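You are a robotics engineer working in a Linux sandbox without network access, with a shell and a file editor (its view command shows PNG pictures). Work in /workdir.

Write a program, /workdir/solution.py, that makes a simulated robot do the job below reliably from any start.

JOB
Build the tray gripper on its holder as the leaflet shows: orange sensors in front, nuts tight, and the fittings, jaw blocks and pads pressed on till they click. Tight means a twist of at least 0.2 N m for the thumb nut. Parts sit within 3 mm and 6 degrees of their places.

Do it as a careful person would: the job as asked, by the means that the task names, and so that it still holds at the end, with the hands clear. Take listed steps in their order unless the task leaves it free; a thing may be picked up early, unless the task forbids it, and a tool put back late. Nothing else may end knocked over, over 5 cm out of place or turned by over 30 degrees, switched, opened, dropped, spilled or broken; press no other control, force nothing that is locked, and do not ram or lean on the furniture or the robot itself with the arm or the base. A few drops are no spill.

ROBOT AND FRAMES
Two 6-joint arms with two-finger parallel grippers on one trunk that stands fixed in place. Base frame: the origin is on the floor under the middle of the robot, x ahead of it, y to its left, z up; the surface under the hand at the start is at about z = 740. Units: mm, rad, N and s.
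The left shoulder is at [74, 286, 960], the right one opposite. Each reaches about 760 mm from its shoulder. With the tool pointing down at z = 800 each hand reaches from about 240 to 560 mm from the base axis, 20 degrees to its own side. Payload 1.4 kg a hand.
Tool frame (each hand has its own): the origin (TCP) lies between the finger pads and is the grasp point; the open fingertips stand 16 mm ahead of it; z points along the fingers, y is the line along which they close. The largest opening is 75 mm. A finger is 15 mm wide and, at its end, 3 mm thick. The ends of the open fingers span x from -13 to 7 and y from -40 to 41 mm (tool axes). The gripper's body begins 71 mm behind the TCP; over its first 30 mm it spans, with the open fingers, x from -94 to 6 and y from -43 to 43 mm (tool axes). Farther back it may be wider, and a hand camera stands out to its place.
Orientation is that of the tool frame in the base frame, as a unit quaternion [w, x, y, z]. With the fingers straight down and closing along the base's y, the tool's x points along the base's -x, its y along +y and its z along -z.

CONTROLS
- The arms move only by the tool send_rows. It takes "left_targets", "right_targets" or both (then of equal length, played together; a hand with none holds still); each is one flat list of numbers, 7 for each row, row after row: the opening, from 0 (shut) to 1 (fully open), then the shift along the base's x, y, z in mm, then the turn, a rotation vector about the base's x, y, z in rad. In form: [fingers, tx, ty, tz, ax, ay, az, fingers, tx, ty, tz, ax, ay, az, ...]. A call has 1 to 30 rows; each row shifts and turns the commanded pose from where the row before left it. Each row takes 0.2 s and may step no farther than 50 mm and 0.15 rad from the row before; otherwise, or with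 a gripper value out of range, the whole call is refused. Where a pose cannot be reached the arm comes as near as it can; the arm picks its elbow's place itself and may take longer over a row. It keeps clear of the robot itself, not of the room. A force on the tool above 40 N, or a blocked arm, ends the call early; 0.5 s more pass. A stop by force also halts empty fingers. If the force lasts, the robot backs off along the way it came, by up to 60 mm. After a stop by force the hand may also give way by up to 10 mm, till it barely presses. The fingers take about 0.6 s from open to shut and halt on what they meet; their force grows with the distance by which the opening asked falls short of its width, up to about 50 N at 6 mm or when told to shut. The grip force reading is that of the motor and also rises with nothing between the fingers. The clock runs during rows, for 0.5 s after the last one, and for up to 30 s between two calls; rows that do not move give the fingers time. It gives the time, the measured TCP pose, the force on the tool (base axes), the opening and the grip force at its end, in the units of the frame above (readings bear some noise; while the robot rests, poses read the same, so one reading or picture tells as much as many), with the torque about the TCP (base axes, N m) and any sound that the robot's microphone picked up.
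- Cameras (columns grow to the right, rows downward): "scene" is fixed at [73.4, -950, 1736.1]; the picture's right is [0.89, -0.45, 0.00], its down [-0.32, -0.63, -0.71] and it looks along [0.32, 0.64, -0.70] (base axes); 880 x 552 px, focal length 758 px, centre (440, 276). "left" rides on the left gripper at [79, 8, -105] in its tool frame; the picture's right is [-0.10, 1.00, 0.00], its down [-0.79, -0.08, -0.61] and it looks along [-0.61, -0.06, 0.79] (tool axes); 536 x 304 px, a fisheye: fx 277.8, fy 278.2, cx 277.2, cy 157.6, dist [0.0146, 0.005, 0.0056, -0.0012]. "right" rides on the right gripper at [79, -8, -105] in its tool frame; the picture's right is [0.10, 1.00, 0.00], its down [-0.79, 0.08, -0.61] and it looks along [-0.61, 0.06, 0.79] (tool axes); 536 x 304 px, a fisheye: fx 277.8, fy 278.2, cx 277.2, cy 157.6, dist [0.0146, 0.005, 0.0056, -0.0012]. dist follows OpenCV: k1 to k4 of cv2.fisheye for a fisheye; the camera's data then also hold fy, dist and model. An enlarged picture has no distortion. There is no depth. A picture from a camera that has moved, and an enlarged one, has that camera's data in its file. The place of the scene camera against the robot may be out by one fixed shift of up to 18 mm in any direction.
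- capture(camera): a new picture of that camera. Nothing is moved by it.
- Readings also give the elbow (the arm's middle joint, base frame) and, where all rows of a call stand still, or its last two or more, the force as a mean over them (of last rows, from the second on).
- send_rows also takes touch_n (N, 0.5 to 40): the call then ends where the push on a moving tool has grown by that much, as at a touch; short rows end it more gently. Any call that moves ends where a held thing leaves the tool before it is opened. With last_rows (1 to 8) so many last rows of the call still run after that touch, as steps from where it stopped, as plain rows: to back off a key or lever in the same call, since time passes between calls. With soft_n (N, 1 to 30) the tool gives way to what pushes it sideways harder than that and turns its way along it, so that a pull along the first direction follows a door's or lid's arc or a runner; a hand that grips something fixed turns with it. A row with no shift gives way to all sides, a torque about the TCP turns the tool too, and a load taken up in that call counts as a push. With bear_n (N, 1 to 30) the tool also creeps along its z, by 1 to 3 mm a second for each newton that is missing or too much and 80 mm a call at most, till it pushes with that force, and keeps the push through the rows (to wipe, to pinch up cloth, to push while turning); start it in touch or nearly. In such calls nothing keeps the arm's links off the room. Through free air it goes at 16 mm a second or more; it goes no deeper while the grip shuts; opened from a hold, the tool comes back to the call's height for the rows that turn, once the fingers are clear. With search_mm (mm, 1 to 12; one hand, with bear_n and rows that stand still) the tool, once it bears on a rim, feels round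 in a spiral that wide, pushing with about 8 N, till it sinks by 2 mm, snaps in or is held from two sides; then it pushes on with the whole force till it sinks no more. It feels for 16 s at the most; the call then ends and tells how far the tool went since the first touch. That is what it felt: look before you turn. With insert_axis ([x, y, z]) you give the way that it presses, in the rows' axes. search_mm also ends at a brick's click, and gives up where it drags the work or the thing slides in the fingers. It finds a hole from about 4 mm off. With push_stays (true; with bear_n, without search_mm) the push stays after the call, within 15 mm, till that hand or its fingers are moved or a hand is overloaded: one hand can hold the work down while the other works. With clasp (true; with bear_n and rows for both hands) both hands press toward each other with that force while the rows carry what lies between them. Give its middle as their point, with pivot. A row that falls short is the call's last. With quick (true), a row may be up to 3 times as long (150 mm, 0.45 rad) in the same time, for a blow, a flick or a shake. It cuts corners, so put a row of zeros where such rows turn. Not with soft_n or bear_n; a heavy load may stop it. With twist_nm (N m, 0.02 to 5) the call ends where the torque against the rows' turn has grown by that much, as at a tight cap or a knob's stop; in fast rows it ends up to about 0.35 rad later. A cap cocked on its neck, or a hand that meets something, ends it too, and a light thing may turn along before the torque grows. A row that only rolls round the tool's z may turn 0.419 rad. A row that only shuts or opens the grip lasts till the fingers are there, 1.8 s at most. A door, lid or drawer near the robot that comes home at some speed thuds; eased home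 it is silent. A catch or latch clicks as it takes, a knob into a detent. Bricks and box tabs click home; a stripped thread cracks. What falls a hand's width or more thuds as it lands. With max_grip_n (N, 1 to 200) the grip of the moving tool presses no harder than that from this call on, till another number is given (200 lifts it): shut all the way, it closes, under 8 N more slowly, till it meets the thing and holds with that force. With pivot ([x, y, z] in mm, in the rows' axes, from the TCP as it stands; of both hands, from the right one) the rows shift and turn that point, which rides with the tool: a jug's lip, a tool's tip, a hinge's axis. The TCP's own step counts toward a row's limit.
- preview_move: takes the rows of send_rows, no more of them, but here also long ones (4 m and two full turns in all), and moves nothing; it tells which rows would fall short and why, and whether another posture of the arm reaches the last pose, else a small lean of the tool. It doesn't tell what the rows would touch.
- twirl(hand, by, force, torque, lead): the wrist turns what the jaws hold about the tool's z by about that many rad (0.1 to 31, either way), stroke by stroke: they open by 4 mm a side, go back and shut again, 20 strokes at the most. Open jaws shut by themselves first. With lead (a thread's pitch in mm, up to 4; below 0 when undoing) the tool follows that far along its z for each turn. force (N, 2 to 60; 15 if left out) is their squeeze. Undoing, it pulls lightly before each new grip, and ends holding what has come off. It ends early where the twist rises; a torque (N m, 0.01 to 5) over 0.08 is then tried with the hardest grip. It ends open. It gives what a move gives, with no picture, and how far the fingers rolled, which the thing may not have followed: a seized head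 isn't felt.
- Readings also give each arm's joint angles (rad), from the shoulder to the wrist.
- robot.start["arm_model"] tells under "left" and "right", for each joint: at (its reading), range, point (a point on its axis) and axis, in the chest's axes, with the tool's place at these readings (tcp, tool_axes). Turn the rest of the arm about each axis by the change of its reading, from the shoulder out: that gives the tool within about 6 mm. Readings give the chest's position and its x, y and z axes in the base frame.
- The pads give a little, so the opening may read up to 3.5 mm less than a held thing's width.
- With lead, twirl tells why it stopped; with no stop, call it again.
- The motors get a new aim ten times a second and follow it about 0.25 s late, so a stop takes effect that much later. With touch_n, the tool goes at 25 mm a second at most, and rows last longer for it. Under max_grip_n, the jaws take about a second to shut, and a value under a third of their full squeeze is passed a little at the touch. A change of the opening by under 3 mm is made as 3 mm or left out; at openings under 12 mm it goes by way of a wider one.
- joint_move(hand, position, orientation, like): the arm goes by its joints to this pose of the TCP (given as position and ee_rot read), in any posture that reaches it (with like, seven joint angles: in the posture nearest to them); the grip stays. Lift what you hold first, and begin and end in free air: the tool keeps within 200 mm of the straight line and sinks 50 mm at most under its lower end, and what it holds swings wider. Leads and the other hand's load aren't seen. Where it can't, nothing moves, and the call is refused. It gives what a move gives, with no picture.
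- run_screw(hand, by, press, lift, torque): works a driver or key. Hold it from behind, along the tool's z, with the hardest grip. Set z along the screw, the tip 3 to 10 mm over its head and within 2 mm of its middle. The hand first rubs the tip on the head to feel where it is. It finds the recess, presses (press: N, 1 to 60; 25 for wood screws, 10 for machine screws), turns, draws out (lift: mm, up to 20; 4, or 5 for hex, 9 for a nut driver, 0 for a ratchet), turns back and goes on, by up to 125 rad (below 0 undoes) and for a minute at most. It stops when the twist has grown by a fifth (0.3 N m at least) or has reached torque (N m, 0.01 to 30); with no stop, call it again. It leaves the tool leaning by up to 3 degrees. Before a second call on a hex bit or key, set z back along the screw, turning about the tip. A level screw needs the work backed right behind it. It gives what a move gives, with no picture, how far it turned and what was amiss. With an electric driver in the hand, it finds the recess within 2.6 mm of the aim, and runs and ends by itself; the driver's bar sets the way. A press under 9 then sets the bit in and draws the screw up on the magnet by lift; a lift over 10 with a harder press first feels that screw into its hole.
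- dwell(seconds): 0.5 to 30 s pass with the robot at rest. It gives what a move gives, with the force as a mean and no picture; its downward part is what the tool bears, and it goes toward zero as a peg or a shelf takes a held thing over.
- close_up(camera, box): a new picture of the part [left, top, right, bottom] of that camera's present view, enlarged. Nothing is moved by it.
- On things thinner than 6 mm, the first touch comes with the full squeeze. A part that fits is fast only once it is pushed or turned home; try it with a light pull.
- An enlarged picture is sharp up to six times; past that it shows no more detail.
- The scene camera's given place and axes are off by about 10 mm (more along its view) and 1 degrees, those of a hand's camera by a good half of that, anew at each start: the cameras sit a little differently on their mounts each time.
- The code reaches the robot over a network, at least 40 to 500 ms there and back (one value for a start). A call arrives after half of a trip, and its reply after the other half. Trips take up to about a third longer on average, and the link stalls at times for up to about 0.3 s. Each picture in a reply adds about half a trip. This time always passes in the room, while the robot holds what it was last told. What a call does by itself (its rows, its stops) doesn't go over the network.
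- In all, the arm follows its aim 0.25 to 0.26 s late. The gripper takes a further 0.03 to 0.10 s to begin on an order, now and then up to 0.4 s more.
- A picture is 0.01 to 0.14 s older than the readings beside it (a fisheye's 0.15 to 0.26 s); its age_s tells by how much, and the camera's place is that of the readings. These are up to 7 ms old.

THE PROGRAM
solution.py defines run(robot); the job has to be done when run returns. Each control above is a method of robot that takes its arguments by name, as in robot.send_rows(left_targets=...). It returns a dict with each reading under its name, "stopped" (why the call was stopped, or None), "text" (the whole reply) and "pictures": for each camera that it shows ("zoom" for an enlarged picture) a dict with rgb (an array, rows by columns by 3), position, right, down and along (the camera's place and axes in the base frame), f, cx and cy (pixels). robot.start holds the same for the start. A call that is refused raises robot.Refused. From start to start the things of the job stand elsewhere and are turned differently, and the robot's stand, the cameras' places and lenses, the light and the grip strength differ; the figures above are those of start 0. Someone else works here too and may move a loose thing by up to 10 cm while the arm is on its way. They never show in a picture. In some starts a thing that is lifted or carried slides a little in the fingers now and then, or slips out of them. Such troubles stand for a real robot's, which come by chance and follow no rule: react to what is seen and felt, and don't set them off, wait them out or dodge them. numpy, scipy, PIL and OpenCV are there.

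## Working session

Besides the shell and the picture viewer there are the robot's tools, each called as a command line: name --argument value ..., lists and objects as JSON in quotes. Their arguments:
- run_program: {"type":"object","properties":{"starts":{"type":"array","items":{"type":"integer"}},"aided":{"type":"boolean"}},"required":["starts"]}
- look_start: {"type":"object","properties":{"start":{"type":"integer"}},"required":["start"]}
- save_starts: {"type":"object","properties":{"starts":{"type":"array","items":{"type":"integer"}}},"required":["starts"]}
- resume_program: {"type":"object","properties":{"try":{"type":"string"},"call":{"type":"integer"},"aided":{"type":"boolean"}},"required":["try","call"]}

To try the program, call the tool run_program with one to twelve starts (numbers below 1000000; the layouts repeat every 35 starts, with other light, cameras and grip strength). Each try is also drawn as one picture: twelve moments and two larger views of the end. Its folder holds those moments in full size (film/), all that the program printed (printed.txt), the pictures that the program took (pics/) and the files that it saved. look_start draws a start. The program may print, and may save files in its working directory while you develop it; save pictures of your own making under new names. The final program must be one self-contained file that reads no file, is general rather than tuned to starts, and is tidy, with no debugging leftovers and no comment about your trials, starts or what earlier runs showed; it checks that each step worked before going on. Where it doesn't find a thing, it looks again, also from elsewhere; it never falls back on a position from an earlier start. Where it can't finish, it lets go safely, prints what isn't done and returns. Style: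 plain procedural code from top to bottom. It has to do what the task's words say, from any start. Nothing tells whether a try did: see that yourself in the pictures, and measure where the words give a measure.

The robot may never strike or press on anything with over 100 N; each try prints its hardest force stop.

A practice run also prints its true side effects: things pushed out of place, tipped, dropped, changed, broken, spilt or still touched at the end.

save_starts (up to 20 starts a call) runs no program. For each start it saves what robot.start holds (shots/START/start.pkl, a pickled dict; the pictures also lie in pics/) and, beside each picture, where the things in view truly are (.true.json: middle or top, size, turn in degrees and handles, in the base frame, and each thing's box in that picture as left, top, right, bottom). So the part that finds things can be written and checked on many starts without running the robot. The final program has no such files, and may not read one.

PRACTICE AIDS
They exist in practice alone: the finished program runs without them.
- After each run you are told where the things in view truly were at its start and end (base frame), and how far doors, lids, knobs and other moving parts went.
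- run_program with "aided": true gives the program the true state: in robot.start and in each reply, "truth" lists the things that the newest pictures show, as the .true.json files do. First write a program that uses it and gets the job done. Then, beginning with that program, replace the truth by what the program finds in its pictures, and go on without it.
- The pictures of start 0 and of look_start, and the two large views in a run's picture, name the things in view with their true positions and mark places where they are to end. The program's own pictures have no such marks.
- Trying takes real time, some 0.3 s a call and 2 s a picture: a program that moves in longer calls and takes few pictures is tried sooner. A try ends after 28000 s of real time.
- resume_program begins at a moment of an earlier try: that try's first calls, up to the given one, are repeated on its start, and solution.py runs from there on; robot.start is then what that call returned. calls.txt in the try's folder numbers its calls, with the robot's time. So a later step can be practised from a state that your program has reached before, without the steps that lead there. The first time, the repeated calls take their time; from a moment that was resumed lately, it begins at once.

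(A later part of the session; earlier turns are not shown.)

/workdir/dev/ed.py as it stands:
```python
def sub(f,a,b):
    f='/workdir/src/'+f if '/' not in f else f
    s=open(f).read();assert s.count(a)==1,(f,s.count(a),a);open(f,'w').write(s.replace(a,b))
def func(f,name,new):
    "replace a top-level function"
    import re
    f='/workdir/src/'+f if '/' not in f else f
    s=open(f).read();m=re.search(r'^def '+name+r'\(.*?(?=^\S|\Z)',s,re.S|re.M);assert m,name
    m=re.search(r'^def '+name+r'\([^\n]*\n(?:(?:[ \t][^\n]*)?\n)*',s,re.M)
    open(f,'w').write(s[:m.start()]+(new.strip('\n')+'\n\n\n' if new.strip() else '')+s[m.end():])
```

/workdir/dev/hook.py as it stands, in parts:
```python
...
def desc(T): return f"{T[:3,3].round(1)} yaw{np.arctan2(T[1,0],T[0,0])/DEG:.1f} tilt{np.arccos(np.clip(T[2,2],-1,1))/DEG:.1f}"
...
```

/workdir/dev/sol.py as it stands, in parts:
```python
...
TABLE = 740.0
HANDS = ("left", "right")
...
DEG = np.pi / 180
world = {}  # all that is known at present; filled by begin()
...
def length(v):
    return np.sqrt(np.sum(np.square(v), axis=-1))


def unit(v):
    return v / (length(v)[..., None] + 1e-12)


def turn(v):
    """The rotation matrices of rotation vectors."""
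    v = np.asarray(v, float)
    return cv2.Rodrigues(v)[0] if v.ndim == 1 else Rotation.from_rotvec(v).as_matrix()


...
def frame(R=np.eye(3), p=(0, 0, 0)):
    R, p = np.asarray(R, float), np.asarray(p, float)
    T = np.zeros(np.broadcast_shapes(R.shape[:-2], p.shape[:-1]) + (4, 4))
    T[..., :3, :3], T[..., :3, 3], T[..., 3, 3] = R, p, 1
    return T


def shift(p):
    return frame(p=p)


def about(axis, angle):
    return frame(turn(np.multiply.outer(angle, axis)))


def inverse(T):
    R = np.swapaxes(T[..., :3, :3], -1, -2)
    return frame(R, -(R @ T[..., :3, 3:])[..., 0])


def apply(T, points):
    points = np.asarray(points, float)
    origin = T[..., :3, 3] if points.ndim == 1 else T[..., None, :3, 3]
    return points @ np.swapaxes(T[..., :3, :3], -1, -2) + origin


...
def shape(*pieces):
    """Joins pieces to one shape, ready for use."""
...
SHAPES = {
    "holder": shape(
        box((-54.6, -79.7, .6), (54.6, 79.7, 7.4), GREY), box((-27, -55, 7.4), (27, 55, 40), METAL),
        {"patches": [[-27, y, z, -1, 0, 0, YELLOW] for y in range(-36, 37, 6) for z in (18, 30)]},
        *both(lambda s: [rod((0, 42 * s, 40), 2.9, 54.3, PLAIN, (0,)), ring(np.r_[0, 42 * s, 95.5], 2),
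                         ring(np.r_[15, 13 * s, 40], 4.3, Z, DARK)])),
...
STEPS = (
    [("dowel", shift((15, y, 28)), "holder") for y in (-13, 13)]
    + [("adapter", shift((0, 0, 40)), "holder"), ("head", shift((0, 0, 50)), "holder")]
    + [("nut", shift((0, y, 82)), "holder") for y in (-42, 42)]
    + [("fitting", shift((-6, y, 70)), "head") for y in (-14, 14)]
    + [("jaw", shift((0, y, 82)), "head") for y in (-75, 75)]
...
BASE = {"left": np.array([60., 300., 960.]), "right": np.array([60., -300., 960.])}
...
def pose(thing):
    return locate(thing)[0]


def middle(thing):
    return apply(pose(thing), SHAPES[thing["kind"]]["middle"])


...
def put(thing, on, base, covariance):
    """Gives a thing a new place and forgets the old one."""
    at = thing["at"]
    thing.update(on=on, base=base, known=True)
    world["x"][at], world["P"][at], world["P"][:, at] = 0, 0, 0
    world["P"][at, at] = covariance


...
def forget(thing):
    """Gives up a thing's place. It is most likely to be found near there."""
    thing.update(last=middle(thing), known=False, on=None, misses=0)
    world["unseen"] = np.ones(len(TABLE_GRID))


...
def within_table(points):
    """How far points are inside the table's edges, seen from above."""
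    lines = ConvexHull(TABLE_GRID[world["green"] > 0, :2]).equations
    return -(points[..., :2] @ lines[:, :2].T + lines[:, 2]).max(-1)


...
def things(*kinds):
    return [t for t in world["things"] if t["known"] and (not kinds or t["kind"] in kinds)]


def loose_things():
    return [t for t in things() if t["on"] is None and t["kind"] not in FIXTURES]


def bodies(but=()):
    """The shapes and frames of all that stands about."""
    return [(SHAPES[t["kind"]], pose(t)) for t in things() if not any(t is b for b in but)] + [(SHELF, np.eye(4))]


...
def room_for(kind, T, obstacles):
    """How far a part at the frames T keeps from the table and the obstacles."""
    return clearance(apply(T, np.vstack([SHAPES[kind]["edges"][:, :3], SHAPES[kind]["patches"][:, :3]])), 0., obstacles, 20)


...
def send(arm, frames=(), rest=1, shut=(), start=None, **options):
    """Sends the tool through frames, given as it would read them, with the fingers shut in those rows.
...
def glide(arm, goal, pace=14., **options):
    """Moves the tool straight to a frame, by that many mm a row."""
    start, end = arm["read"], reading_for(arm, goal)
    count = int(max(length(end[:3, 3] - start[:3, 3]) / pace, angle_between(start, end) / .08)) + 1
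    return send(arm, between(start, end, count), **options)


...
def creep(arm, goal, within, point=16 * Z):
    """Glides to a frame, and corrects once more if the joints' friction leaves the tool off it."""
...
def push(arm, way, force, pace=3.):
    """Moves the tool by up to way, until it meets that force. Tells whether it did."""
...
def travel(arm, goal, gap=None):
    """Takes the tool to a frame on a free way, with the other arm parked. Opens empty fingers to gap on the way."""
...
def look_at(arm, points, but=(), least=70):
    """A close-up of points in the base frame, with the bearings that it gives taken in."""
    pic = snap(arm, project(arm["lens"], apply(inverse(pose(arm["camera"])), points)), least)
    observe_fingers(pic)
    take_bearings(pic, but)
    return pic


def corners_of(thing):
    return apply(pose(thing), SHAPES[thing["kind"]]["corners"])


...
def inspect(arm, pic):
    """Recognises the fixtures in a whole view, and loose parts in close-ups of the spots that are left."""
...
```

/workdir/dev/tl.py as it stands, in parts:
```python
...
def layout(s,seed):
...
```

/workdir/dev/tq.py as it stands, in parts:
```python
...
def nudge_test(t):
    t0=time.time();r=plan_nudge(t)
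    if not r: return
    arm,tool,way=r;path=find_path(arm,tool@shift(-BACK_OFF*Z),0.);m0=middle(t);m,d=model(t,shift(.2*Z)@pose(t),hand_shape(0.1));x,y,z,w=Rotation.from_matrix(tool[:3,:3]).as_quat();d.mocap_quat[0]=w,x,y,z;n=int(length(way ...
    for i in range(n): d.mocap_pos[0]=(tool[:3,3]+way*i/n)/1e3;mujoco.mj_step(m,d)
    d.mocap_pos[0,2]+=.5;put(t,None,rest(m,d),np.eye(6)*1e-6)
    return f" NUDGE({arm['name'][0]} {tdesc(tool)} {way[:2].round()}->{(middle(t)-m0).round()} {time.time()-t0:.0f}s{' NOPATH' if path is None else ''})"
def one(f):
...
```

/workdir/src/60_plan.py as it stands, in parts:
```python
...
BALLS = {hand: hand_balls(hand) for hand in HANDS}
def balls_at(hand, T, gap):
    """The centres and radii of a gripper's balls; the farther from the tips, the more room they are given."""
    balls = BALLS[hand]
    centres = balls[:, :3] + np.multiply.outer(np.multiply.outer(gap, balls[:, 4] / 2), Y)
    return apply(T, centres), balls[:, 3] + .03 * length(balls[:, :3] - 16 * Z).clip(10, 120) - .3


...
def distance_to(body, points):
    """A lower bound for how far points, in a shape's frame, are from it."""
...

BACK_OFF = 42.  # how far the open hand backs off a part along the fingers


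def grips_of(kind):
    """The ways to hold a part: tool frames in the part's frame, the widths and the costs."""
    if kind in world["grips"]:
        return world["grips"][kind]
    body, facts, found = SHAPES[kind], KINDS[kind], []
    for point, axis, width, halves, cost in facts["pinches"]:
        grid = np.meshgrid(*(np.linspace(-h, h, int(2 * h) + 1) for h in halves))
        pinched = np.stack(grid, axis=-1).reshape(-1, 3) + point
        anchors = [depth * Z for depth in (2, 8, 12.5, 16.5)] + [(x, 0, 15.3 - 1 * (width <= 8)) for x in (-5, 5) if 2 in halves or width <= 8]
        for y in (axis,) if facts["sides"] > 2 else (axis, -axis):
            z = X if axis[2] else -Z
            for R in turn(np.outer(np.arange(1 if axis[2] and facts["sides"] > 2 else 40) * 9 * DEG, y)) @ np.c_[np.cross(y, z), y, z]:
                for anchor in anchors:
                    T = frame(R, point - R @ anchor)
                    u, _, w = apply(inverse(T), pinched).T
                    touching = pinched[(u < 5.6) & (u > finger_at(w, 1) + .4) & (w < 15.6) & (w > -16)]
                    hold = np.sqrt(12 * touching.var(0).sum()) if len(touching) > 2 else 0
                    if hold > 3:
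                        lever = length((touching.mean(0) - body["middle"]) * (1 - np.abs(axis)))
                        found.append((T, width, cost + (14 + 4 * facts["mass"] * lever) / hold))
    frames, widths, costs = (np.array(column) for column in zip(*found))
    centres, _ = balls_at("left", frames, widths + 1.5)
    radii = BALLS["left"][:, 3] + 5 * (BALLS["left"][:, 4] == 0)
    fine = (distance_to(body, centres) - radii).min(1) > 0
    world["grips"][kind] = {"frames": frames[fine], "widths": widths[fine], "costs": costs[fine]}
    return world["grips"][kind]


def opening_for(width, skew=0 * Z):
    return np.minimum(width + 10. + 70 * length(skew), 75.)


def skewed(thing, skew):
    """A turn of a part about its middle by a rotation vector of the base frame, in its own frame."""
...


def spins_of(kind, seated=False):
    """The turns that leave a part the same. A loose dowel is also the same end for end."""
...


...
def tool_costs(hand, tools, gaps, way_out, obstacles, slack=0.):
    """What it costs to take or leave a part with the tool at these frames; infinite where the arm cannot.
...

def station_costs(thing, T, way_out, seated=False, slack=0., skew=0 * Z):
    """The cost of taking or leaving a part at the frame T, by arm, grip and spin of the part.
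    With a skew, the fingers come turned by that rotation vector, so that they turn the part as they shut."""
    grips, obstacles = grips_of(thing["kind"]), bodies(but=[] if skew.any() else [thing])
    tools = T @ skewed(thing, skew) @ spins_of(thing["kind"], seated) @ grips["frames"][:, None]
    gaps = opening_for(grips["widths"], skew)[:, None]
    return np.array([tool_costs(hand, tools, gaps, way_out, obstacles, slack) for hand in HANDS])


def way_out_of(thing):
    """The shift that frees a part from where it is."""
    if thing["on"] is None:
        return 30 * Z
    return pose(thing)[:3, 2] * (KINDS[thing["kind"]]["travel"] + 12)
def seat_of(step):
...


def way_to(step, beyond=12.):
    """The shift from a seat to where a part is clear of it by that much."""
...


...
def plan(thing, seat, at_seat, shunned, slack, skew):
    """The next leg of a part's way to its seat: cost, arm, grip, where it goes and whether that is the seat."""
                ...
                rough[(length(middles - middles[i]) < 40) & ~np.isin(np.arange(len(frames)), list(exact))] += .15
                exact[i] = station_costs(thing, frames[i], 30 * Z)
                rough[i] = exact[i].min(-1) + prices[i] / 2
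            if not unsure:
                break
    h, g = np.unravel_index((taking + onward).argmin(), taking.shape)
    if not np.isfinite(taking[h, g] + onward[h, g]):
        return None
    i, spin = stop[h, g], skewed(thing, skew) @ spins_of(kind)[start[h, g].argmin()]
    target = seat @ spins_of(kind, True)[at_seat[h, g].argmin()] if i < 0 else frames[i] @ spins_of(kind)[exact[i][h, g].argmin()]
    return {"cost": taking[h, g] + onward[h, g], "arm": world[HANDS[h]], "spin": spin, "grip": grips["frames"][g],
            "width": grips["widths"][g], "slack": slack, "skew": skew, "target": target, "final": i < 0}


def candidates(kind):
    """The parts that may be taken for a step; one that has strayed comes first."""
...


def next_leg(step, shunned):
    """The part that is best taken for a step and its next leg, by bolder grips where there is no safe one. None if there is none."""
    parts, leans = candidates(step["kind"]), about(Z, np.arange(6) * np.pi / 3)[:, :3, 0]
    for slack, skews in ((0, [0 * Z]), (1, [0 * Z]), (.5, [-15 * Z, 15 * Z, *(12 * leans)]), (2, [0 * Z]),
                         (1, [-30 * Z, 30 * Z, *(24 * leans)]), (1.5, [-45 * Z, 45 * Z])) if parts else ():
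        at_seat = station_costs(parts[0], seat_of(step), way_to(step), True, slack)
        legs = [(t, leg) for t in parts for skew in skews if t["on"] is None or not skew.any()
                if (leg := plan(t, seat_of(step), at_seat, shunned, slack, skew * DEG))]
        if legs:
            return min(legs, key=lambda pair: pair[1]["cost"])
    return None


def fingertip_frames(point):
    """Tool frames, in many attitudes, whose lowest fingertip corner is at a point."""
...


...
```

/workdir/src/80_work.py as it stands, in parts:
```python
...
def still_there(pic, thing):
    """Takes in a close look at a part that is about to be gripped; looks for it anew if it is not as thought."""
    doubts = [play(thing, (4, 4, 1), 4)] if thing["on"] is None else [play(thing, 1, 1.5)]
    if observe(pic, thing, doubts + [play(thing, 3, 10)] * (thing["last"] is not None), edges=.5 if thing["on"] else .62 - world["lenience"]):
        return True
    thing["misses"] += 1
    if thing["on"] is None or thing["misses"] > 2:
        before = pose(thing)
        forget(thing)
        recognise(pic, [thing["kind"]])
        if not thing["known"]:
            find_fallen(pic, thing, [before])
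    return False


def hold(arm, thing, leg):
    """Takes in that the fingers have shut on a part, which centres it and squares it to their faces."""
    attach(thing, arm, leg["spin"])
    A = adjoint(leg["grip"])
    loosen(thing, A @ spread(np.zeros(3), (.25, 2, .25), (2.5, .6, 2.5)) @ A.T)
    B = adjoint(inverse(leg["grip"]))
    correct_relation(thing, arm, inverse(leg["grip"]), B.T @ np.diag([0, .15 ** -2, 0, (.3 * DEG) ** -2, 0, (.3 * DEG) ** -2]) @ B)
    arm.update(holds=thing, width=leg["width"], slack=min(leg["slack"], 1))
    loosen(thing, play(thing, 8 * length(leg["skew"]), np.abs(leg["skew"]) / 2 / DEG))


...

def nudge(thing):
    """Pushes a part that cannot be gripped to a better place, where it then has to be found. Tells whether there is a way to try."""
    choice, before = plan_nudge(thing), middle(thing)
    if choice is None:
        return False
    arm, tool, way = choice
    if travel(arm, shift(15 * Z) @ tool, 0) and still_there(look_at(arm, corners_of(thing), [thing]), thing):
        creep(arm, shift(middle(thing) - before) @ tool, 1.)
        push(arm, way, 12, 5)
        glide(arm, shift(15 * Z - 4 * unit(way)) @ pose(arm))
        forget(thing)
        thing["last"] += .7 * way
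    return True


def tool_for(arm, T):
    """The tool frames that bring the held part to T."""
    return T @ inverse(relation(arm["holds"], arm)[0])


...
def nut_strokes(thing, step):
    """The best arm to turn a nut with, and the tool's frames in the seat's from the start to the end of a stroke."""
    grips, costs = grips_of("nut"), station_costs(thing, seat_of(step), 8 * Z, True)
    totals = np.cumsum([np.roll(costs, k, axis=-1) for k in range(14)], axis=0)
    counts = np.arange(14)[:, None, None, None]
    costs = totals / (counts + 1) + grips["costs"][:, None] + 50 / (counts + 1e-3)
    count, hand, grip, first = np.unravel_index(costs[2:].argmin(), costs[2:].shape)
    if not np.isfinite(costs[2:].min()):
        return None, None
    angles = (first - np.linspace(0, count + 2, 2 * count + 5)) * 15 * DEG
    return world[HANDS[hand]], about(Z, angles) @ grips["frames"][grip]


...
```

```bash
cd /workdir; cat > /tmp/p40.py <<'EOF'
from ed import *
f='60_plan.py'
sub(f,'''                        found.append((T, width, cost + (14 + 4 * facts["mass"] * lever) / hold))
    frames, widths, costs = (np.array(column) for column in zip(*found))''','''                        found.append((T, width, cost + (14 + 4 * facts["mass"] * lever) / hold, touching.mean(0)))
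    frames, widths, costs, spots = (np.array(column) for column in zip(*found))''')
sub(f,'''"costs": costs[fine]}''','''"costs": costs[fine], "spots": spots[fine]}''')
sub(f,'''tool frames in the part's frame, the widths and the costs.''','''tool frames and pinched spots in the part's frame, the widths and the costs.''')
func(f,'skewed','''def pinch_frames(kind, T, seated=False, skew=0 * Z):
    """The tool's frames for a part at the frame T, by grip and spin; turned about the pinched spot by a rotation vector."""
    grips, spun = grips_of(kind), T @ spins_of(kind, seated)
    spots = np.swapaxes(apply(spun, grips["spots"]), 0, 1)
    return shift(spots) @ frame(turn(skew)) @ shift(-spots) @ spun @ grips["frames"][:, None]
''')
func(f,'station_costs','''def station_costs(thing, T, way_out, seated=False, slack=0., skew=0 * Z):
    """The cost of taking or leaving a part at the frame T, by arm, grip and spin of the part.
    With a skew, the fingers come turned by that rotation vector; both have to meet the part, and they turn it as they shut."""
    tools, obstacles = pinch_frames(thing["kind"], T, seated, skew), bodies(but=[] if skew.any() else [thing])
    widths = np.broadcast_to(grips_of(thing["kind"])["widths"][:, None], tools.shape[:2])
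    costs = np.array([tool_costs(hand, tools, opening_for(widths, skew), way_out, obstacles, slack) for hand in HANDS])
    near = np.isfinite(costs).any(0)
    if skew.any() and near.any():
        centres, radii = balls_at("left", inverse(T) @ tools[near] @ shift(-2 * Z), widths[near] - 1)
        met = distance_to(SHAPES[thing["kind"]], centres) < radii
        costs[:, near] += np.where(np.all([met[:, BALLS["left"][:, 4] == side].any(1) for side in (-1, 1)], axis=0), 0, np.inf)
    return costs
''')
sub(f,'''    i, spin = stop[h, g], skewed(thing, skew) @ spins_of(kind)[start[h, g].argmin()]
''','''    i, tool = stop[h, g], pinch_frames(kind, pose(thing), False, skew)[g, start[h, g].argmin()]
    spin = inverse(pose(thing)) @ tool @ inverse(grips["frames"][g])
''')
func(f,'plan_nudge','''def pushes(thing):
    """Ways to push a part across the table without sliding along it: the point on its outline,
    the direction, and the part's frames after each 5 mm."""
    body, corners = SHAPES[thing["kind"]], corners_of(thing)
    outline = np.insert(ConvexHull(corners[:, :2]).equations, 2, 0, axis=1)
    for way in about(Z, np.arange(16) * np.pi / 8)[:, :3, 0]:
        across = (corners - middle(thing)) @ np.cross(Z, way)
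        for aside in (0, .75 * across.min(), .75 * across.max())[:1 + 2 * (body["radius"] > 30)]:
            origin, facing = middle(thing) + aside * np.cross(Z, way), outline[outline[:, :3] @ way < -1e-3]
            entries = -(facing[:, :3] @ origin + facing[:, 3]) / (facing[:, :3] @ way)
            point, inward, frames = origin + entries.max() * way, -facing[entries.argmax(), :3], [pose(thing)]
            for far in range(0, 90, 5):
                lever = (point + far * way - apply(frames[-1], body["middle"])) * [1, 1, 0]
                rate = np.cross(lever, way)[2] / (.3 * body["radius"] ** 2 + lever @ lever)
                if unit(way - rate * np.cross(Z, lever)) @ inward < .8 and (aside or body["radius"] > 30):
                    break
                frames.append(shift(point + (far + 5) * way) @ about(Z, 5 * rate) @ shift(-point - far * way) @ frames[-1])
                inward = turn(5 * rate * Z) @ inward
            yield point, way, frames


def plan_nudge(thing):
    """How the shut fingertips best push a part to where it is easier to grip:
    arm, tool frame, shift, and where the part's middle will be. None if they cannot."""
    kind, heights, options = thing["kind"], corners_of(thing)[:, 2], []
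    obstacles, firm, body = bodies(but=[thing]), bodies(but=loose_things()), SHAPES[thing["kind"]]
    for point, way, frames in pushes(thing):
        tools = fingertip_frames(np.r_[point[:2] - 9 * way[:2], heights.min() + max(2, .3 * np.ptp(heights))])
        costs = np.array([tool_costs(hand, tools, 0., 15 * Z, bodies(), 1) for hand in HANDS])
        for far in (far for far in (15, 30, 45, 65, 90) if far < 5 * len(frames)):
            there, ends = frames[far // 5], shift((far + 7) * way) @ tools
            ahead = obstacles + [(body, shift(7 * way) @ there)]
            costs = np.maximum(costs, [tool_costs(hand, ends, 0., 15 * Z, ahead, 1) for hand in HANDS])
            if not np.isfinite(costs.min()) or room_for(kind, there, firm) < min(room_for(kind, frames[0], firm), 0) - 2:
                break
            place = apply(there, body["middle"])
            grip = (station_costs(thing, there, 30 * Z, slack=1).min(-1) + grips_of(kind)["costs"]).min()
            reach = min(length((place - BASE[hand])[:2]) for hand in HANDS)
            hand, i = np.unravel_index(costs.argmin(), costs.shape)
            if within_table(place) > 60:
                options.append((min(grip, 30) + reach / 30 + costs.min() / 3 + 3 * world["random"].random(),
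                                world[HANDS[hand]], tools[i], (far + 7) * way, place))
    return min(options, key=lambda option: option[0])[1:] if options else None
''')
f='80_work.py'
func(f,'nudge','''def nudge(thing):
    """Pushes a part that cannot be gripped to a better place, where it then has to be found. Tells whether there is a way to try."""
    choice, before = plan_nudge(thing), middle(thing)
    if choice is None:
        return False
    arm, tool, way, place = choice
    if travel(arm, shift(15 * Z) @ tool, 0) and still_there(look_at(arm, np.vstack([corners_of(thing), pose(arm)[:3, 3]]), [thing]), thing):
        tool = shift(middle(thing) - before) @ tool
        creep(arm, shift(4 * Z) @ tool, 1.)
        if corners_of(thing)[:, 2].max() < TABLE + 15 and push(arm, -14 * Z, 3, 2):
            send(arm, [shift(3 * Z) @ arm["read"]])
        else:
            creep(arm, tool, 1.)
        push(arm, way, 14, 5)
        glide(arm, shift(15 * Z - 4 * unit(way)) @ pose(arm))
        forget(thing)
        thing["last"] = place
    return True
''')
sub(f,'''edges=.5 if thing["on"] else .62 - world["lenience"])''','''edges=.5 if thing["on"] else max(.6 - 2 * world["lenience"], .5))''')
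EOF
cd dev; PYTHONPATH=. python3 /tmp/p40.py; cd ..; python3 build.py dev/hook.py; grep -n "skewed\|\"last\"" src/*.py; cat dev/tp.py; grep -n "nudge" -B3 -A12 dev/tq.py | head -70
```

```text
2606 lines
src/40_filter.py:25:            "known": False, "done": False, "last": None, "misses": 0}
src/60_plan.py:82:    return [(shape(box((-r - 25, -r - 25, -300), (r + 25, r + 25, .3 * r), edges=False)), shift(t["last"]))
src/60_plan.py:83:            for t in world["things"] if not t["known"] and t["last"] is not None for r in [SHAPES[t["kind"]]["radius"]]]
src/60_plan.py:337:    return [t for t in parts if t["last"] is not None][:1] or parts
src/70_motion.py:261:        odds = sum(.05 if t["last"] is None else .004 + np.exp(-.5 * (length((points - t["last"])[:, :2]) / 75) ** 2) for t in lost)
src/80_work.py:6:    if observe(pic, thing, doubts + [play(thing, 3, 10)] * (thing["last"] is not None), edges=.5 if thing["on"] else max(.6 - 2 * world["lenience"], .5)):
src/80_work.py:89:        thing["last"] = place
# offline test of the planner: python3 tp.py "[surveyed starts]" seed [path] ; seed>0 moves loose things at random
import sys
from off import *
def layout(s,seed):
    w=pickle.load(open(f'/workdir/surv/{s}.pkl','rb'));world.clear();world.update(w,grips={},odds=np.ones(len(TABLE_GRID)));rnd=np.random.default_rng(seed*100+s);world.update(lenience=0.,green=1.*(TABLE_GRID[:,0]>pose(things('holder')[0])[0,3]-225))
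    for t in world['things']:
        t.setdefault('last',None);t.setdefault('misses',0)
        if t['kind'] in FIXTURES or t['on'] is not None or (seed==0 and t['known']): continue
        k=t['kind'];T=pose(t) if t['known'] else pose(things(k)[0]);m=apply(T,SHAPES[k]['middle'])
        for _ in range(200):
            a=rnd.uniform(0,6.3);p=m+rnd.uniform(30,100)*np.r_[np.cos(a),np.sin(a),0];U=resting(k,about(Z,rnd.uniform(0,6.3))@T,*p[:2])
            pts=apply(U,np.vstack([SHAPES[k]['edges'][:,:3],SHAPES[k]['patches'][:,:3]]))
            if 230<p[0]<700 and min(length((p-BASE[h])[:2]) for h in HANDS)<660 and min(distance_to(b,apply(inverse(F),pts)).min() for b,F in bodies([t]))>20: put(t,None,U,np.eye(6)*1e-6);break
    for h in HANDS: world[h]['read']=skeleton(h,PARKED[h])[0]
def tdesc(T): return f"t{np.degrees(np.arccos(np.clip(-T[2,2],-1,1)))*(1 if T[2,0]<=0.01 else -1):.0f}s{np.degrees(np.arcsin(np.clip(abs(T[2,1]),0,1))):.0f}"
def go(s,seed):
    layout(s,seed);t0=time.time();H=things('holder')[0];out=[];legs=0
    for kind,seat,_ in STEPS:
        step={'kind':kind,'on':H,'seat':seat};goal=seat_of(step);txt='';odd=False
        for n in range(5):
            t1=time.time();c=next_leg(step,0)
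            if c is None: t=[t for t in things(kind) if not t['done']][0];txt+=f' NONE {desc(pose(t))}';odd=True;break
            t,p=c;legs+=1;arm=p['arm'];A=pose(t)@p['spin']@p['grip'];B=p['target']@p['grip']
            txt+=f" {arm['name'][0]}[{p['cost']:.0f} w{p['width']:.0f} {tdesc(A)}>{tdesc(B)}"+(f" sl{p['slack']} sk{length(p['skew'])/DEG*(1 if p['skew'][2] else -1):.0f} {time.time()-t1:.0f}s" if p['slack'] else '')+']';odd|=p['slack']>0 or n>1
            if 'path' in sys.argv:
                t1=time.time()
                if find_path(arm,A@shift(-BACK_OFF*Z),opening_for(p['width'],p['skew'])) is None: txt+='NOPATH1';odd=True
                arm['read']=reading_for(arm,shift(way_out_of(t))@A);put(t,arm,inverse(p['grip']),np.eye(6)*1e-6);arm['holds']=t
                if find_path(arm,shift(way_to(step) if p['final'] else 30*Z)@B,p['width']) is None: txt+='NOPATH2';odd=True
                arm['holds']=None;arm['read']=reading_for(arm,B@shift(-BACK_OFF*Z));put(t,None,p['target'],np.eye(6)*1e-6)
                if find_path(arm,pose(arm)*0+skeleton(arm['name'],PARKED[arm['name']])[0],opening_for(p['width'])) is None: txt+='NOPATH3';odd=True
                arm['read']=skeleton(arm['name'],PARKED[arm['name']])[0]
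                if time.time()-t1>6: txt+=f'slow{time.time()-t1:.0f}';odd=True
            put(t,None,p['target'],np.eye(6)*1e-6)
            if p['final']: break
        put(t,H,seat,np.eye(6)*1e-6);t['done']=True
        if odd or 'all' in sys.argv: out.append(kind+txt)
    print(s,seed,pose(H)[:2,3].round(),f'{time.time()-t0:.0f}s legs {legs}:',' | '.join(out),flush=True)
if __name__=='__main__':
    for s in eval(sys.argv[1]): go(s,int(sys.argv[2]))
6-    for o in things(t['kind']): o['done']=o is not t
7-    return step,t,T
8-def tilt(T): return np.degrees(np.arccos(np.clip(T[2,2],-1,1)))
9:def nudge_test(t):
10:    t0=time.time();r=plan_nudge(t)
11-    if not r: return
12-    arm,tool,way=r;path=find_path(arm,tool@shift(-BACK_OFF*Z),0.);m0=middle(t);m,d=model(t,shift(.2*Z)@pose(t),hand_shape(0.1));x,y,z,w=Rotation.from_matrix(tool[:3,:3]).as_quat();d.mocap_quat[0]=w,x,y,z;n=int(length(way)/25*1000)
13-    for i in range(n): d.mocap_pos[0]=(tool[:3,3]+way*i/n)/1e3;mujoco.mj_step(m,d)
14-    d.mocap_pos[0,2]+=.5;put(t,None,rest(m,d),np.eye(6)*1e-6)
15-    return f" NUDGE({arm['name'][0]} {tdesc(tool)} {way[:2].round()}->{(middle(t)-m0).round()} {time.time()-t0:.0f}s{' NOPATH' if path is None else ''})"
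16-def one(f):
17-    step,t,T=get(f);kind=t['kind'];H=pose(things('holder')[0]);m=middle(t)
18-    txt=f"{os.path.basename(f)[:-4]} @{(m-H[:3,3]).round().astype(int)} tilt{tilt(pose(t)):.0f} rolled{length((m-apply(T,SHAPES[kind]['middle']))[:2]):.0f}"
19-    if m[2]<TABLE: return txt+' FLOOR'
20-    t0=time.time()
21-    for n in range(6):
22-        c=next_leg(step,0)
23-        if c is None:
24:            if 'nudge_test' in globals() and (r:=nudge_test(t)): txt+=r;continue
25-            return txt+' NONE'
26-        t,p=c;arm=p['arm'];A=pose(t)@p['spin']@p['grip'];B=p['target']@p['grip']
27-        txt+=f" {arm['name'][0]}[{p['cost']:.0f} w{p['width']:.0f} {tdesc(A)}>{tdesc(B)}"+(f" sl{p['slack']} sk{length(p['skew'])/DEG*(1 if p['skew'][2] else -1):.0f}" if p['slack'] else '')+']'
28-        if find_path(arm,A@shift(-BACK_OFF*Z),opening_for(p['width'],p['skew'])) is None: txt+=' NOPATH'
29-        if p['final']: return txt+f' {time.time()-t0:.0f}s'
30-        put(t,None,settle_at(t,p['target']),np.eye(6)*1e-6)
31-    return txt+' LONG'
32-if __name__=='__main__':
33-    import multiprocessing as mp,collections
34-    fs=sorted(glob.glob('/workdir/falls/'+sys.argv[1]+'.pkl'))
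35-    if sys.argv[1]=='hard': fs=['/workdir/falls/'+n+'.pkl' for n in open('/tmp/hard.txt').read().split()]
36-    with mp.Pool(2) as p: out=p.map(one,fs,2)
```

```bash
cd /workdir/dev; head -6 tq.py; sed -i 's/    arm,tool,way=r;path=/    arm,tool,way,place=r;y0=desc(pose(t));path=/; s/->{(middle(t)-m0).round()} /->{(middle(t)-m0).round()} pred{(place-m0).round()} {y0.split("yaw")[1]}>{desc(pose(t)).split("yaw")[1]} /' tq.py
python3 - <<'EOF'
s=open('/workdir/dev/tp.py').read()
s=s.replace("            if c is None: t=[t for t in things(kind) if not t['done']][0];txt+=f' NONE {desc(pose(t))}';odd=True;break\n",
"""            if c is None:
                import tq
                t=[t for t in things(kind) if not t['done']][0];odd=True;r=tq.nudge_test(t)
                if r: txt+=r;continue
                txt+=f' NONE {desc(pose(t))}';break
""").replace("for n in range(5):","for n in range(8):")
open('/workdir/dev/tp.py','w').write(s)
EOF
sed -i "s/y0.split(\"yaw\")/y0.split('yaw')/; s/desc(pose(t)).split(\"yaw\")/desc(pose(t)).split('yaw')/" tq.py
(OMP_NUM_THREADS=1 timeout 560 python3 tl.py "[19,5,11,16,14]" 0 > /tmp/a.txt 2>&1 &  OMP_NUM_THREADS=1 timeout 560 python3 tl.py "[1,17,0,4,6,7]" 0 > /tmp/b.txt 2>&1; wait); cat /tmp/a.txt /tmp/b.txt | cut -c1-900
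```

```text
# plans for the dropped states: python3 tq.py "glob" [part of] ; writes /tmp/tq_*.txt
import sys
from drop import *
def get(f):
    w,step,t,T=pickle.load(open(f,'rb'));g=world.get('grips',{});world.clear();world.update(w,grips=g)
    for o in things(t['kind']): o['done']=o is not t
19 0 [531. 150.] 5s legs 22: adapter l[17 w52 t42s6>t18s0 sl1 sk-24 1s] l[2 w52 t0s0>t0s0] | jaw l[4 w24 t36s0>t36s0 sl0.5 sk15 0s] | pad r[13 w16 t45s0>t45s0 sl1 sk30 1s] l[3 w16 t27s0>t27s0]
5 0 [531. 100.] 7s legs 23: pad r[10 w16 t-19s18>t9s0 sl1 sk-24 2s] l[3 w16 t18s0>t18s0]
11 0 [481.  50.] 7s legs 22: jaw l[2 w24 t-20s19>t9s0 sl1 sk-24 0s] | pad r[11 w16 t24s24>t9s0 sl1 sk-24 2s] l[2 w16 t18s0>t18s0]
16 0 [481.  50.] 7s legs 24: jaw r[34 w32 t36s0>t36s0] r[20 w32 t-27s0>t63s0] l[4 w24 t-54s0>t36s0] | pad r[10 w16 t-21s20>t9s0 sl1 sk-24 2s] l[2 w16 t18s0>t18s0]
14 0 [531. -50.] 5s legs 22: jaw l[18 w32 t45s0>t-45s0 sl1 sk30 1s] r[5 w24 t-45s0>t45s0] | buffer r[7 w16 t45s0>t45s0 sl1 sk-0 0s]
1 0 [481. 100.] 7s legs 24: jaw l[19 w32 t-33s11>t54s0 sl0.5 sk-12 1s] l[4 w24 t-54s0>t36s0] | buffer r[12 w16 t23s12>t18s0 sl0.5 sk-12 1s] l[3 w16 t18s0>t18s0]
17 0 [481.  50.] 5s legs 20: pad r[6 w16 t43s5>t54s0 sl0.5 sk-12 1s]
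0 0 [431. -50.] 5s legs 22: pad r[3 w16 t26s12>t27s0 sl0.5 sk-12 0s]
4 0 [431. -50.] 7s legs 22: pad r[7 w16 t27s0>t27s0 sl2 sk-0 0s]
6 0 [481. 100.] 6s legs 23: 
7 0 [431.   0.] 4s legs 20: 
```

```bash
cd /workdir; cat > /tmp/p41.py <<'EOF'
from ed import *
f='60_plan.py'
func(f,'pinch_frames','''def pinch_frames(kind, T, seated=False, skew=SQUARE):
    """The tool's frames for a part at the frame T, by grip and spin.
    A skew leans the fingers sideways and turns them about the vertical, both about the pinched spot."""
    grips, spun = grips_of(kind), T @ spins_of(kind, seated)
    spots, tools = np.swapaxes(apply(spun, grips["spots"]), 0, 1), spun @ grips["frames"][:, None]
    turns = turn((skew[0] * np.cross(Z, tools[..., :3, 1]) + skew[1] * Z).reshape(-1, 3))
    return shift(spots) @ frame(turns).reshape(tools.shape) @ shift(-spots) @ tools
''')
sub(f,'def opening_for(width, skew=0 * Z)','def opening_for(width, skew=SQUARE)')
sub(f,'slack=0., skew=0 * Z):','slack=0., skew=SQUARE):')
sub(f,'''With a skew, the fingers come turned by that rotation vector; both have to meet the part, and they turn it as they shut.''','''Skewed fingers both have to meet the part, which they turn as they shut.''')
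sub(f,'''BACK_OFF = 42.  # how far the open hand backs off a part along the fingers
''','''BACK_OFF = 42.  # how far the open hand backs off a part along the fingers
SQUARE = np.zeros(2)  # the skew of fingers that come square to a part's faces

# Ever bolder ways to grip: how much of the safety margins is given up, and the skews in degrees.
BOLDNESS = ((0, [(0, 0)]), (1, [(0, 0)]), (.5, [(0, 15), (12, 0)]), (1, [(12, 15)]), (2, [(0, 0)]), (1, [(0, 30), (22, 0), (20, 20)]))
''')
func(f,'next_leg','''def next_leg(step, shunned):
    """The part that is best taken for a step and its next leg, by bolder grips where there is no safe one. None if there is none."""
    parts = candidates(step["kind"])
    for slack, sizes in BOLDNESS if parts else ():
        at_seat = station_costs(parts[0], seat_of(step), way_to(step), True, slack)
        skews = np.unique([(a * lean, b * yaw) for lean, yaw in sizes for a in (-1, 1) for b in (-1, 1)], axis=0) * DEG
        legs = [(t, leg) for t in parts for skew in skews if t["on"] is None or not skew.any()
                if (leg := plan(t, seat_of(step), at_seat, shunned, slack, skew))]
        if legs:
            return min(legs, key=lambda pair: pair[1]["cost"])
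    return None
''')
sub('80_work.py','''np.abs(leg["skew"]) / 2 / DEG))''','''length(leg["skew"]) / 2 / DEG))''')
EOF
cd dev; PYTHONPATH=. python3 /tmp/p41.py; cd ..; python3 build.py dev/hook.py
cd dev; grep -n "skew'\]\[2\]" *.py | cut -c1-60
sed -i "s/sk{length(\([pr]\)\['skew'\])\/DEG\*(1 if [pr]\['skew'\]\[2\] else -1)\(+0\)\?:.0f}/sk{\1['skew'][0]\/DEG:.0f},{\1['skew'][1]\/DEG:.0f}/" tp.py tq.py hook.py; grep -n "skew'\]\[2\]" *.py | cut -c1-60; cd ..; python3 build.py dev/hook.py; cd dev
(OMP_NUM_THREADS=1 timeout 560 python3 tl.py "range(0,20,2)" 0 > /tmp/a.txt 2>&1 &  OMP_NUM_THREADS=1 timeout 560 python3 tl.py "range(1,20,2)" 0 > /tmp/b.txt 2>&1; wait); cat /tmp/a.txt /tmp/b.txt | cut -c1-900
```

```text
2612 lines
hook.py:95:def _leg(t,r): return f"{middle(t).round()} cost{
td.py:26:            txt+=f" {arm['name'][0]}[{p['cost']:.0f
tp.py:28:            txt+=f" {arm['name'][0]}[{p['cost']:.0f
tq.py:27:        txt+=f" {arm['name'][0]}[{p['cost']:.0f} w{
td.py:26:            txt+=f" {arm['name'][0]}[{p['cost']:.0f
2612 lines
0 0 [431. -50.] 6s legs 22: pad r[3 w16 t29s12>t27s0 sl0.5 sk-12,0 1s]
2 0 [481.   0.] 6s legs 19: adapter r[4 w52 t36s0>t36s0 sl0.5 sk0,15 0s] | buffer NONE [ 546. -128.  740.] yaw-83.0 tilt0.0
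4 0 [431. -50.] 7s legs 22: pad r[7 w16 t27s0>t27s0 sl2 sk0,0 0s]
6 0 [481. 100.] 6s legs 23: 
8 0 [431. -50.] 6s legs 22: 
10 0 [431.   0.] 6s legs 21: 
12 0 [431.   0.] 6s legs 22: pad r[4 w16 t36s0>t36s0 sl0.5 sk0,15 0s]
14 0 [531. -50.] 5s legs 22: jaw l[17 w32 t39s12>t-54s0 sl1 sk-12,15 1s] r[5 w24 t-45s0>t45s0] | buffer r[7 w16 t45s0>t45s0 sl1 sk0,0 0s]
16 0 [481.  50.] 7s legs 24: jaw r[34 w32 t36s0>t36s0] r[20 w32 t-27s0>t63s0] l[4 w24 t-54s0>t36s0] | pad r[13 w16 t48s12>t45s0 sl1 sk12,-15 1s] l[2 w16 t18s0>t18s0]
18 0 [431. 150.] 7s legs 23: jaw l[20 w32 t-29s12>t63s0 sl0.5 sk12,0 2s] l[4 w24 t-54s0>t36s0]
1 0 [481. 100.] 7s legs 24: jaw l[20 w32 t-29s12>t63s0 sl0.5 sk12,0 1s] l[4 w24 t-54s0>t36s0] | buffer r[14 w16 t22s12>t18s0 sl0.5 sk-12,0 1s] l[3 w16 t18s0>t18s0]
3 0 [431.  50.] 6s legs 22: jaw l[20 w32 t-29s12>t63s0 sl0.5 sk-12,0 2s] l[4 w24 t-54s0>t36s0]
5 0 [531. 100.] 6s legs 23: pad r[10 w16 t-16s12>t-9s0 sl1 sk-12,-15 1s] l[3 w16 t18s0>t18s0]
7 0 [431.   0.] 4s legs 20: 
9 0 [431.   0.] 6s legs 21: pad r[4 w16 t36s0>t36s0 sl0.5 sk0,-15 1s]
11 0 [481.  50.] 7s legs 22: jaw l[4 w24 t39s12>t36s0 sl1 sk12,-15 1s] | pad r[11 w16 t39s12>t36s0 sl1 sk12,-15 2s] l[2 w16 t18s0>t18s0]
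13 0 [431.   0.] 6s legs 23: 
15 0 [431.   0.] 5s legs 23: 
17 0 [481.  50.] 5s legs 20: pad r[7 w16 t55s12>t54s0 sl0.5 sk12,0 1s]
19 0 [531. 150.] 9s legs 22: adapter NUDGE(l t43s20 [-48.  20.]->[-34.  32.   0.] pred[-42.  17.   0.] -46.0 tilt0.0>-45.0 tilt0.1 3s) l[15 w52 t36s0>t36s0] l[2 w52 t0s0>t0s0] | jaw l[4 w24 t36s0>t36s0 sl0.5 sk0,-15 0s] | pad r[11 w16 t-23s12>t-18s0 sl1 sk12,15 1s] l[2 w16 t18s0>t18s0]
```

```bash
cd /workdir/dev; cat > /tmp/v.py <<'EOF'
import sys; sys.argv=['x','none']
import tl
from tl import *
tl.layout(2,0)
H=things('holder')[0]
for kind,seat,_ in STEPS[:10]:
    t=[t for t in things(kind) if not t['done']][0];put(t,H,seat,np.eye(6)*1e-6);t['done']=True
for t in things(): print(t['kind'],middle(t).round(),end='; ')
import inspect,off;print(inspect.getsource(off.topview))
EOF
PYTHONPATH=. python3 /tmp/v.py
```

```text
Traceback (most recent call last):
  File "/tmp/v.py", line 2, in <module>
    import tl
  File "/workdir/dev/tl.py", line 2, in <module>
    from tp import *
  File "/workdir/dev/tp.py", line 3, in <module>
    from off import *
  File "/workdir/dev/off.py", line 4, in <module>
    import sol
  File "/workdir/dev/sol.py", line 8, in <module>
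    import cv2
ModuleNotFoundError: No module named 'cv2'
```

```bash
cd /workdir/dev; echo $PYTHONPATH; PYTHONPATH=$PYTHONPATH:. python3 /tmp/v.py
```

```text
holder [481.   0. 787.]; rack [ 376. -281.  749.]; block [ 486. -352.  757.]; leaflet [850.  42. 871.]; stand [ 541. -216.  752.]; dowel [496. -13. 783.]; dowel [496.  13. 783.]; adapter [481.   0. 785.]; head [481.   0. 810.]; nut [481. -42. 830.]; nut [481.  42. 830.]; fitting [475. -14. 827.]; fitting [475.  14. 827.]; jaw [481. -75. 838.]; jaw [481.  75. 838.]; buffer [ 475. -163.  756.]; buffer [ 546. -128.  756.]; sensor [ 352. -305.  768.]; sensor [ 400. -305.  768.]; plate [ 541. -195.  799.]; plate [ 542. -237.  799.]; pin [ 486. -378.  764.]; pin [ 486. -325.  764.]; pad [ 607. -313.  749.]; pad [ 654. -279.  749.]; def topview(mark=None,tools=(),c=None,r=260,k=1.2):
    c=(middle(mark) if c is None else c)[:2];n=int(2*r*k);im=np.full((n,n,3),(120,150,110),np.uint8);px=lambda p:np.c_[(c[1]-p[:,1]+r)*k,(c[0]-p[:,0]+r)*k].astype(np.int32)
    S=[(apply(pose(t),s),t is mark) for t in things() for s in SHAPES[t['kind']]['solids']]
    for p,m in sorted(S,key=lambda s:s[0][:,2].max()):
        h=cv2.convexHull(px(p));v=int(min(255,60+(p[:,2].max()-TABLE)*1.6));cv2.fillConvexPoly(im,h,(0,0,255) if m else (v,v,v));cv2.polylines(im,[h],True,(0,0,0))
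    for T,g in tools:
        for s in hand_shape(g)['solids']: cv2.polylines(im,[cv2.convexHull(px(apply(T,s)))],True,(255,0,0))
    for h in HANDS: cv2.circle(im,tuple(int(v) for v in px(BASE[h][None])[0]),int(490*k),(0,255,255))
    return im
```

```bash
cd /workdir; cat > /tmp/p42.py <<'EOF'
from ed import *
f='60_plan.py'
sub(f,'def plan_nudge(thing):','def plan_nudge(thing, slack):')
sub(f,'15 * Z, bodies(), 1) for','15 * Z, bodies(), slack) for')
sub(f,'15 * Z, ahead, 1) for','15 * Z, ahead, slack) for')
sub('80_work.py','plan_nudge(thing), middle','plan_nudge(thing, 1) or plan_nudge(thing, 2), middle')
EOF
cd dev; PYTHONPATH=. python3 /tmp/p42.py; sed -i 's/r=plan_nudge(t)$/r=plan_nudge(t,1) or plan_nudge(t,2)/' tq.py; cd ..; python3 build.py dev/hook.py; cd dev; OMP_NUM_THREADS=1 python3 tl.py "[2]" 0; ls KEEP; df -h /workdir | tail -1
```

```text
2612 lines
2 0 [481.   0.] 8s legs 19: adapter r[4 w52 t36s0>t36s0 sl0.5 sk0,15 0s] | buffer NONE [ 546. -128.  740.] yaw-83.0 tilt0.0
KEEP
/dev/vda        252G  6.2G   75G   8% /
```

```bash
cd /workdir/dev; cat > /tmp/v.py <<'EOF'
import sys; sys.argv=['x','none']
import tl
from tl import *
tl.layout(2,0)
H=things('holder')[0]
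for kind,seat,_ in STEPS[:11]:
    t=[t for t in things(kind) if not t['done']][0];put(t,H,seat,np.eye(6)*1e-6);t['done']=True
t=[t for t in things('buffer') if not t['done']][0];print(middle(t))
for point,way,frames in pushes(t):
    tools = fingertip_frames(np.r_[point[:2] - 9 * way[:2], 750])
    costs = np.array([tool_costs(hand, tools, 0., 15 * Z, bodies(), 2) for hand in HANDS])
    print(way.round(1),len(frames),np.isfinite(costs).sum(1),costs.min().round(1))
print(plan_nudge(t,2)[2:])
st=station_costs(t,pose(t),30*Z,slack=1);print(np.isfinite(st).sum())
for s in (0,1,2):
    st=station_costs(t,pose(H)@STEPS[11][1],25*Z,True,slack=s);print(np.isfinite(st).sum((1,2)))
EOF
PYTHONPATH=$PYTHONPATH:. python3 /tmp/v.py
```

```text
[ 546.  -128.   756.5]
[1. 0. 0.] 19 [0 0] inf
[0.9 0.4 0. ] 19 [0 1] 2.3
[0.7 0.7 0. ] 19 [1 5] 1.3
[0.4 0.9 0. ] 19 [1 7] 1.4
[0. 1. 0.] 19 [0 1] 1.0
[-0.4  0.9  0. ] 19 [1 9] 0.9
[-0.7  0.7  0. ] 19 [0 7] 0.8
[-0.9  0.4  0. ] 19 [0 4] 0.8
[-1.  0.  0.] 19 [0 0] inf
[-0.9 -0.4  0. ] 19 [0 0] inf
[-0.7 -0.7  0. ] 19 [0 0] inf
[-0.4 -0.9  0. ] 19 [0 0] inf
[-0. -1.  0.] 19 [0 0] inf
[ 0.4 -0.9  0. ] 19 [0 0] inf
[ 0.7 -0.7  0. ] 19 [0 0] inf
[ 0.9 -0.4  0. ] 19 [0 0] infTraceback (most recent call last):
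  File "/tmp/v.py", line 13, in <module>
    print(plan_nudge(t,2)[2:])
          ~~~~~~~~~~~~~~~^^^^
TypeError: 'NoneType' object is not subscriptable
```

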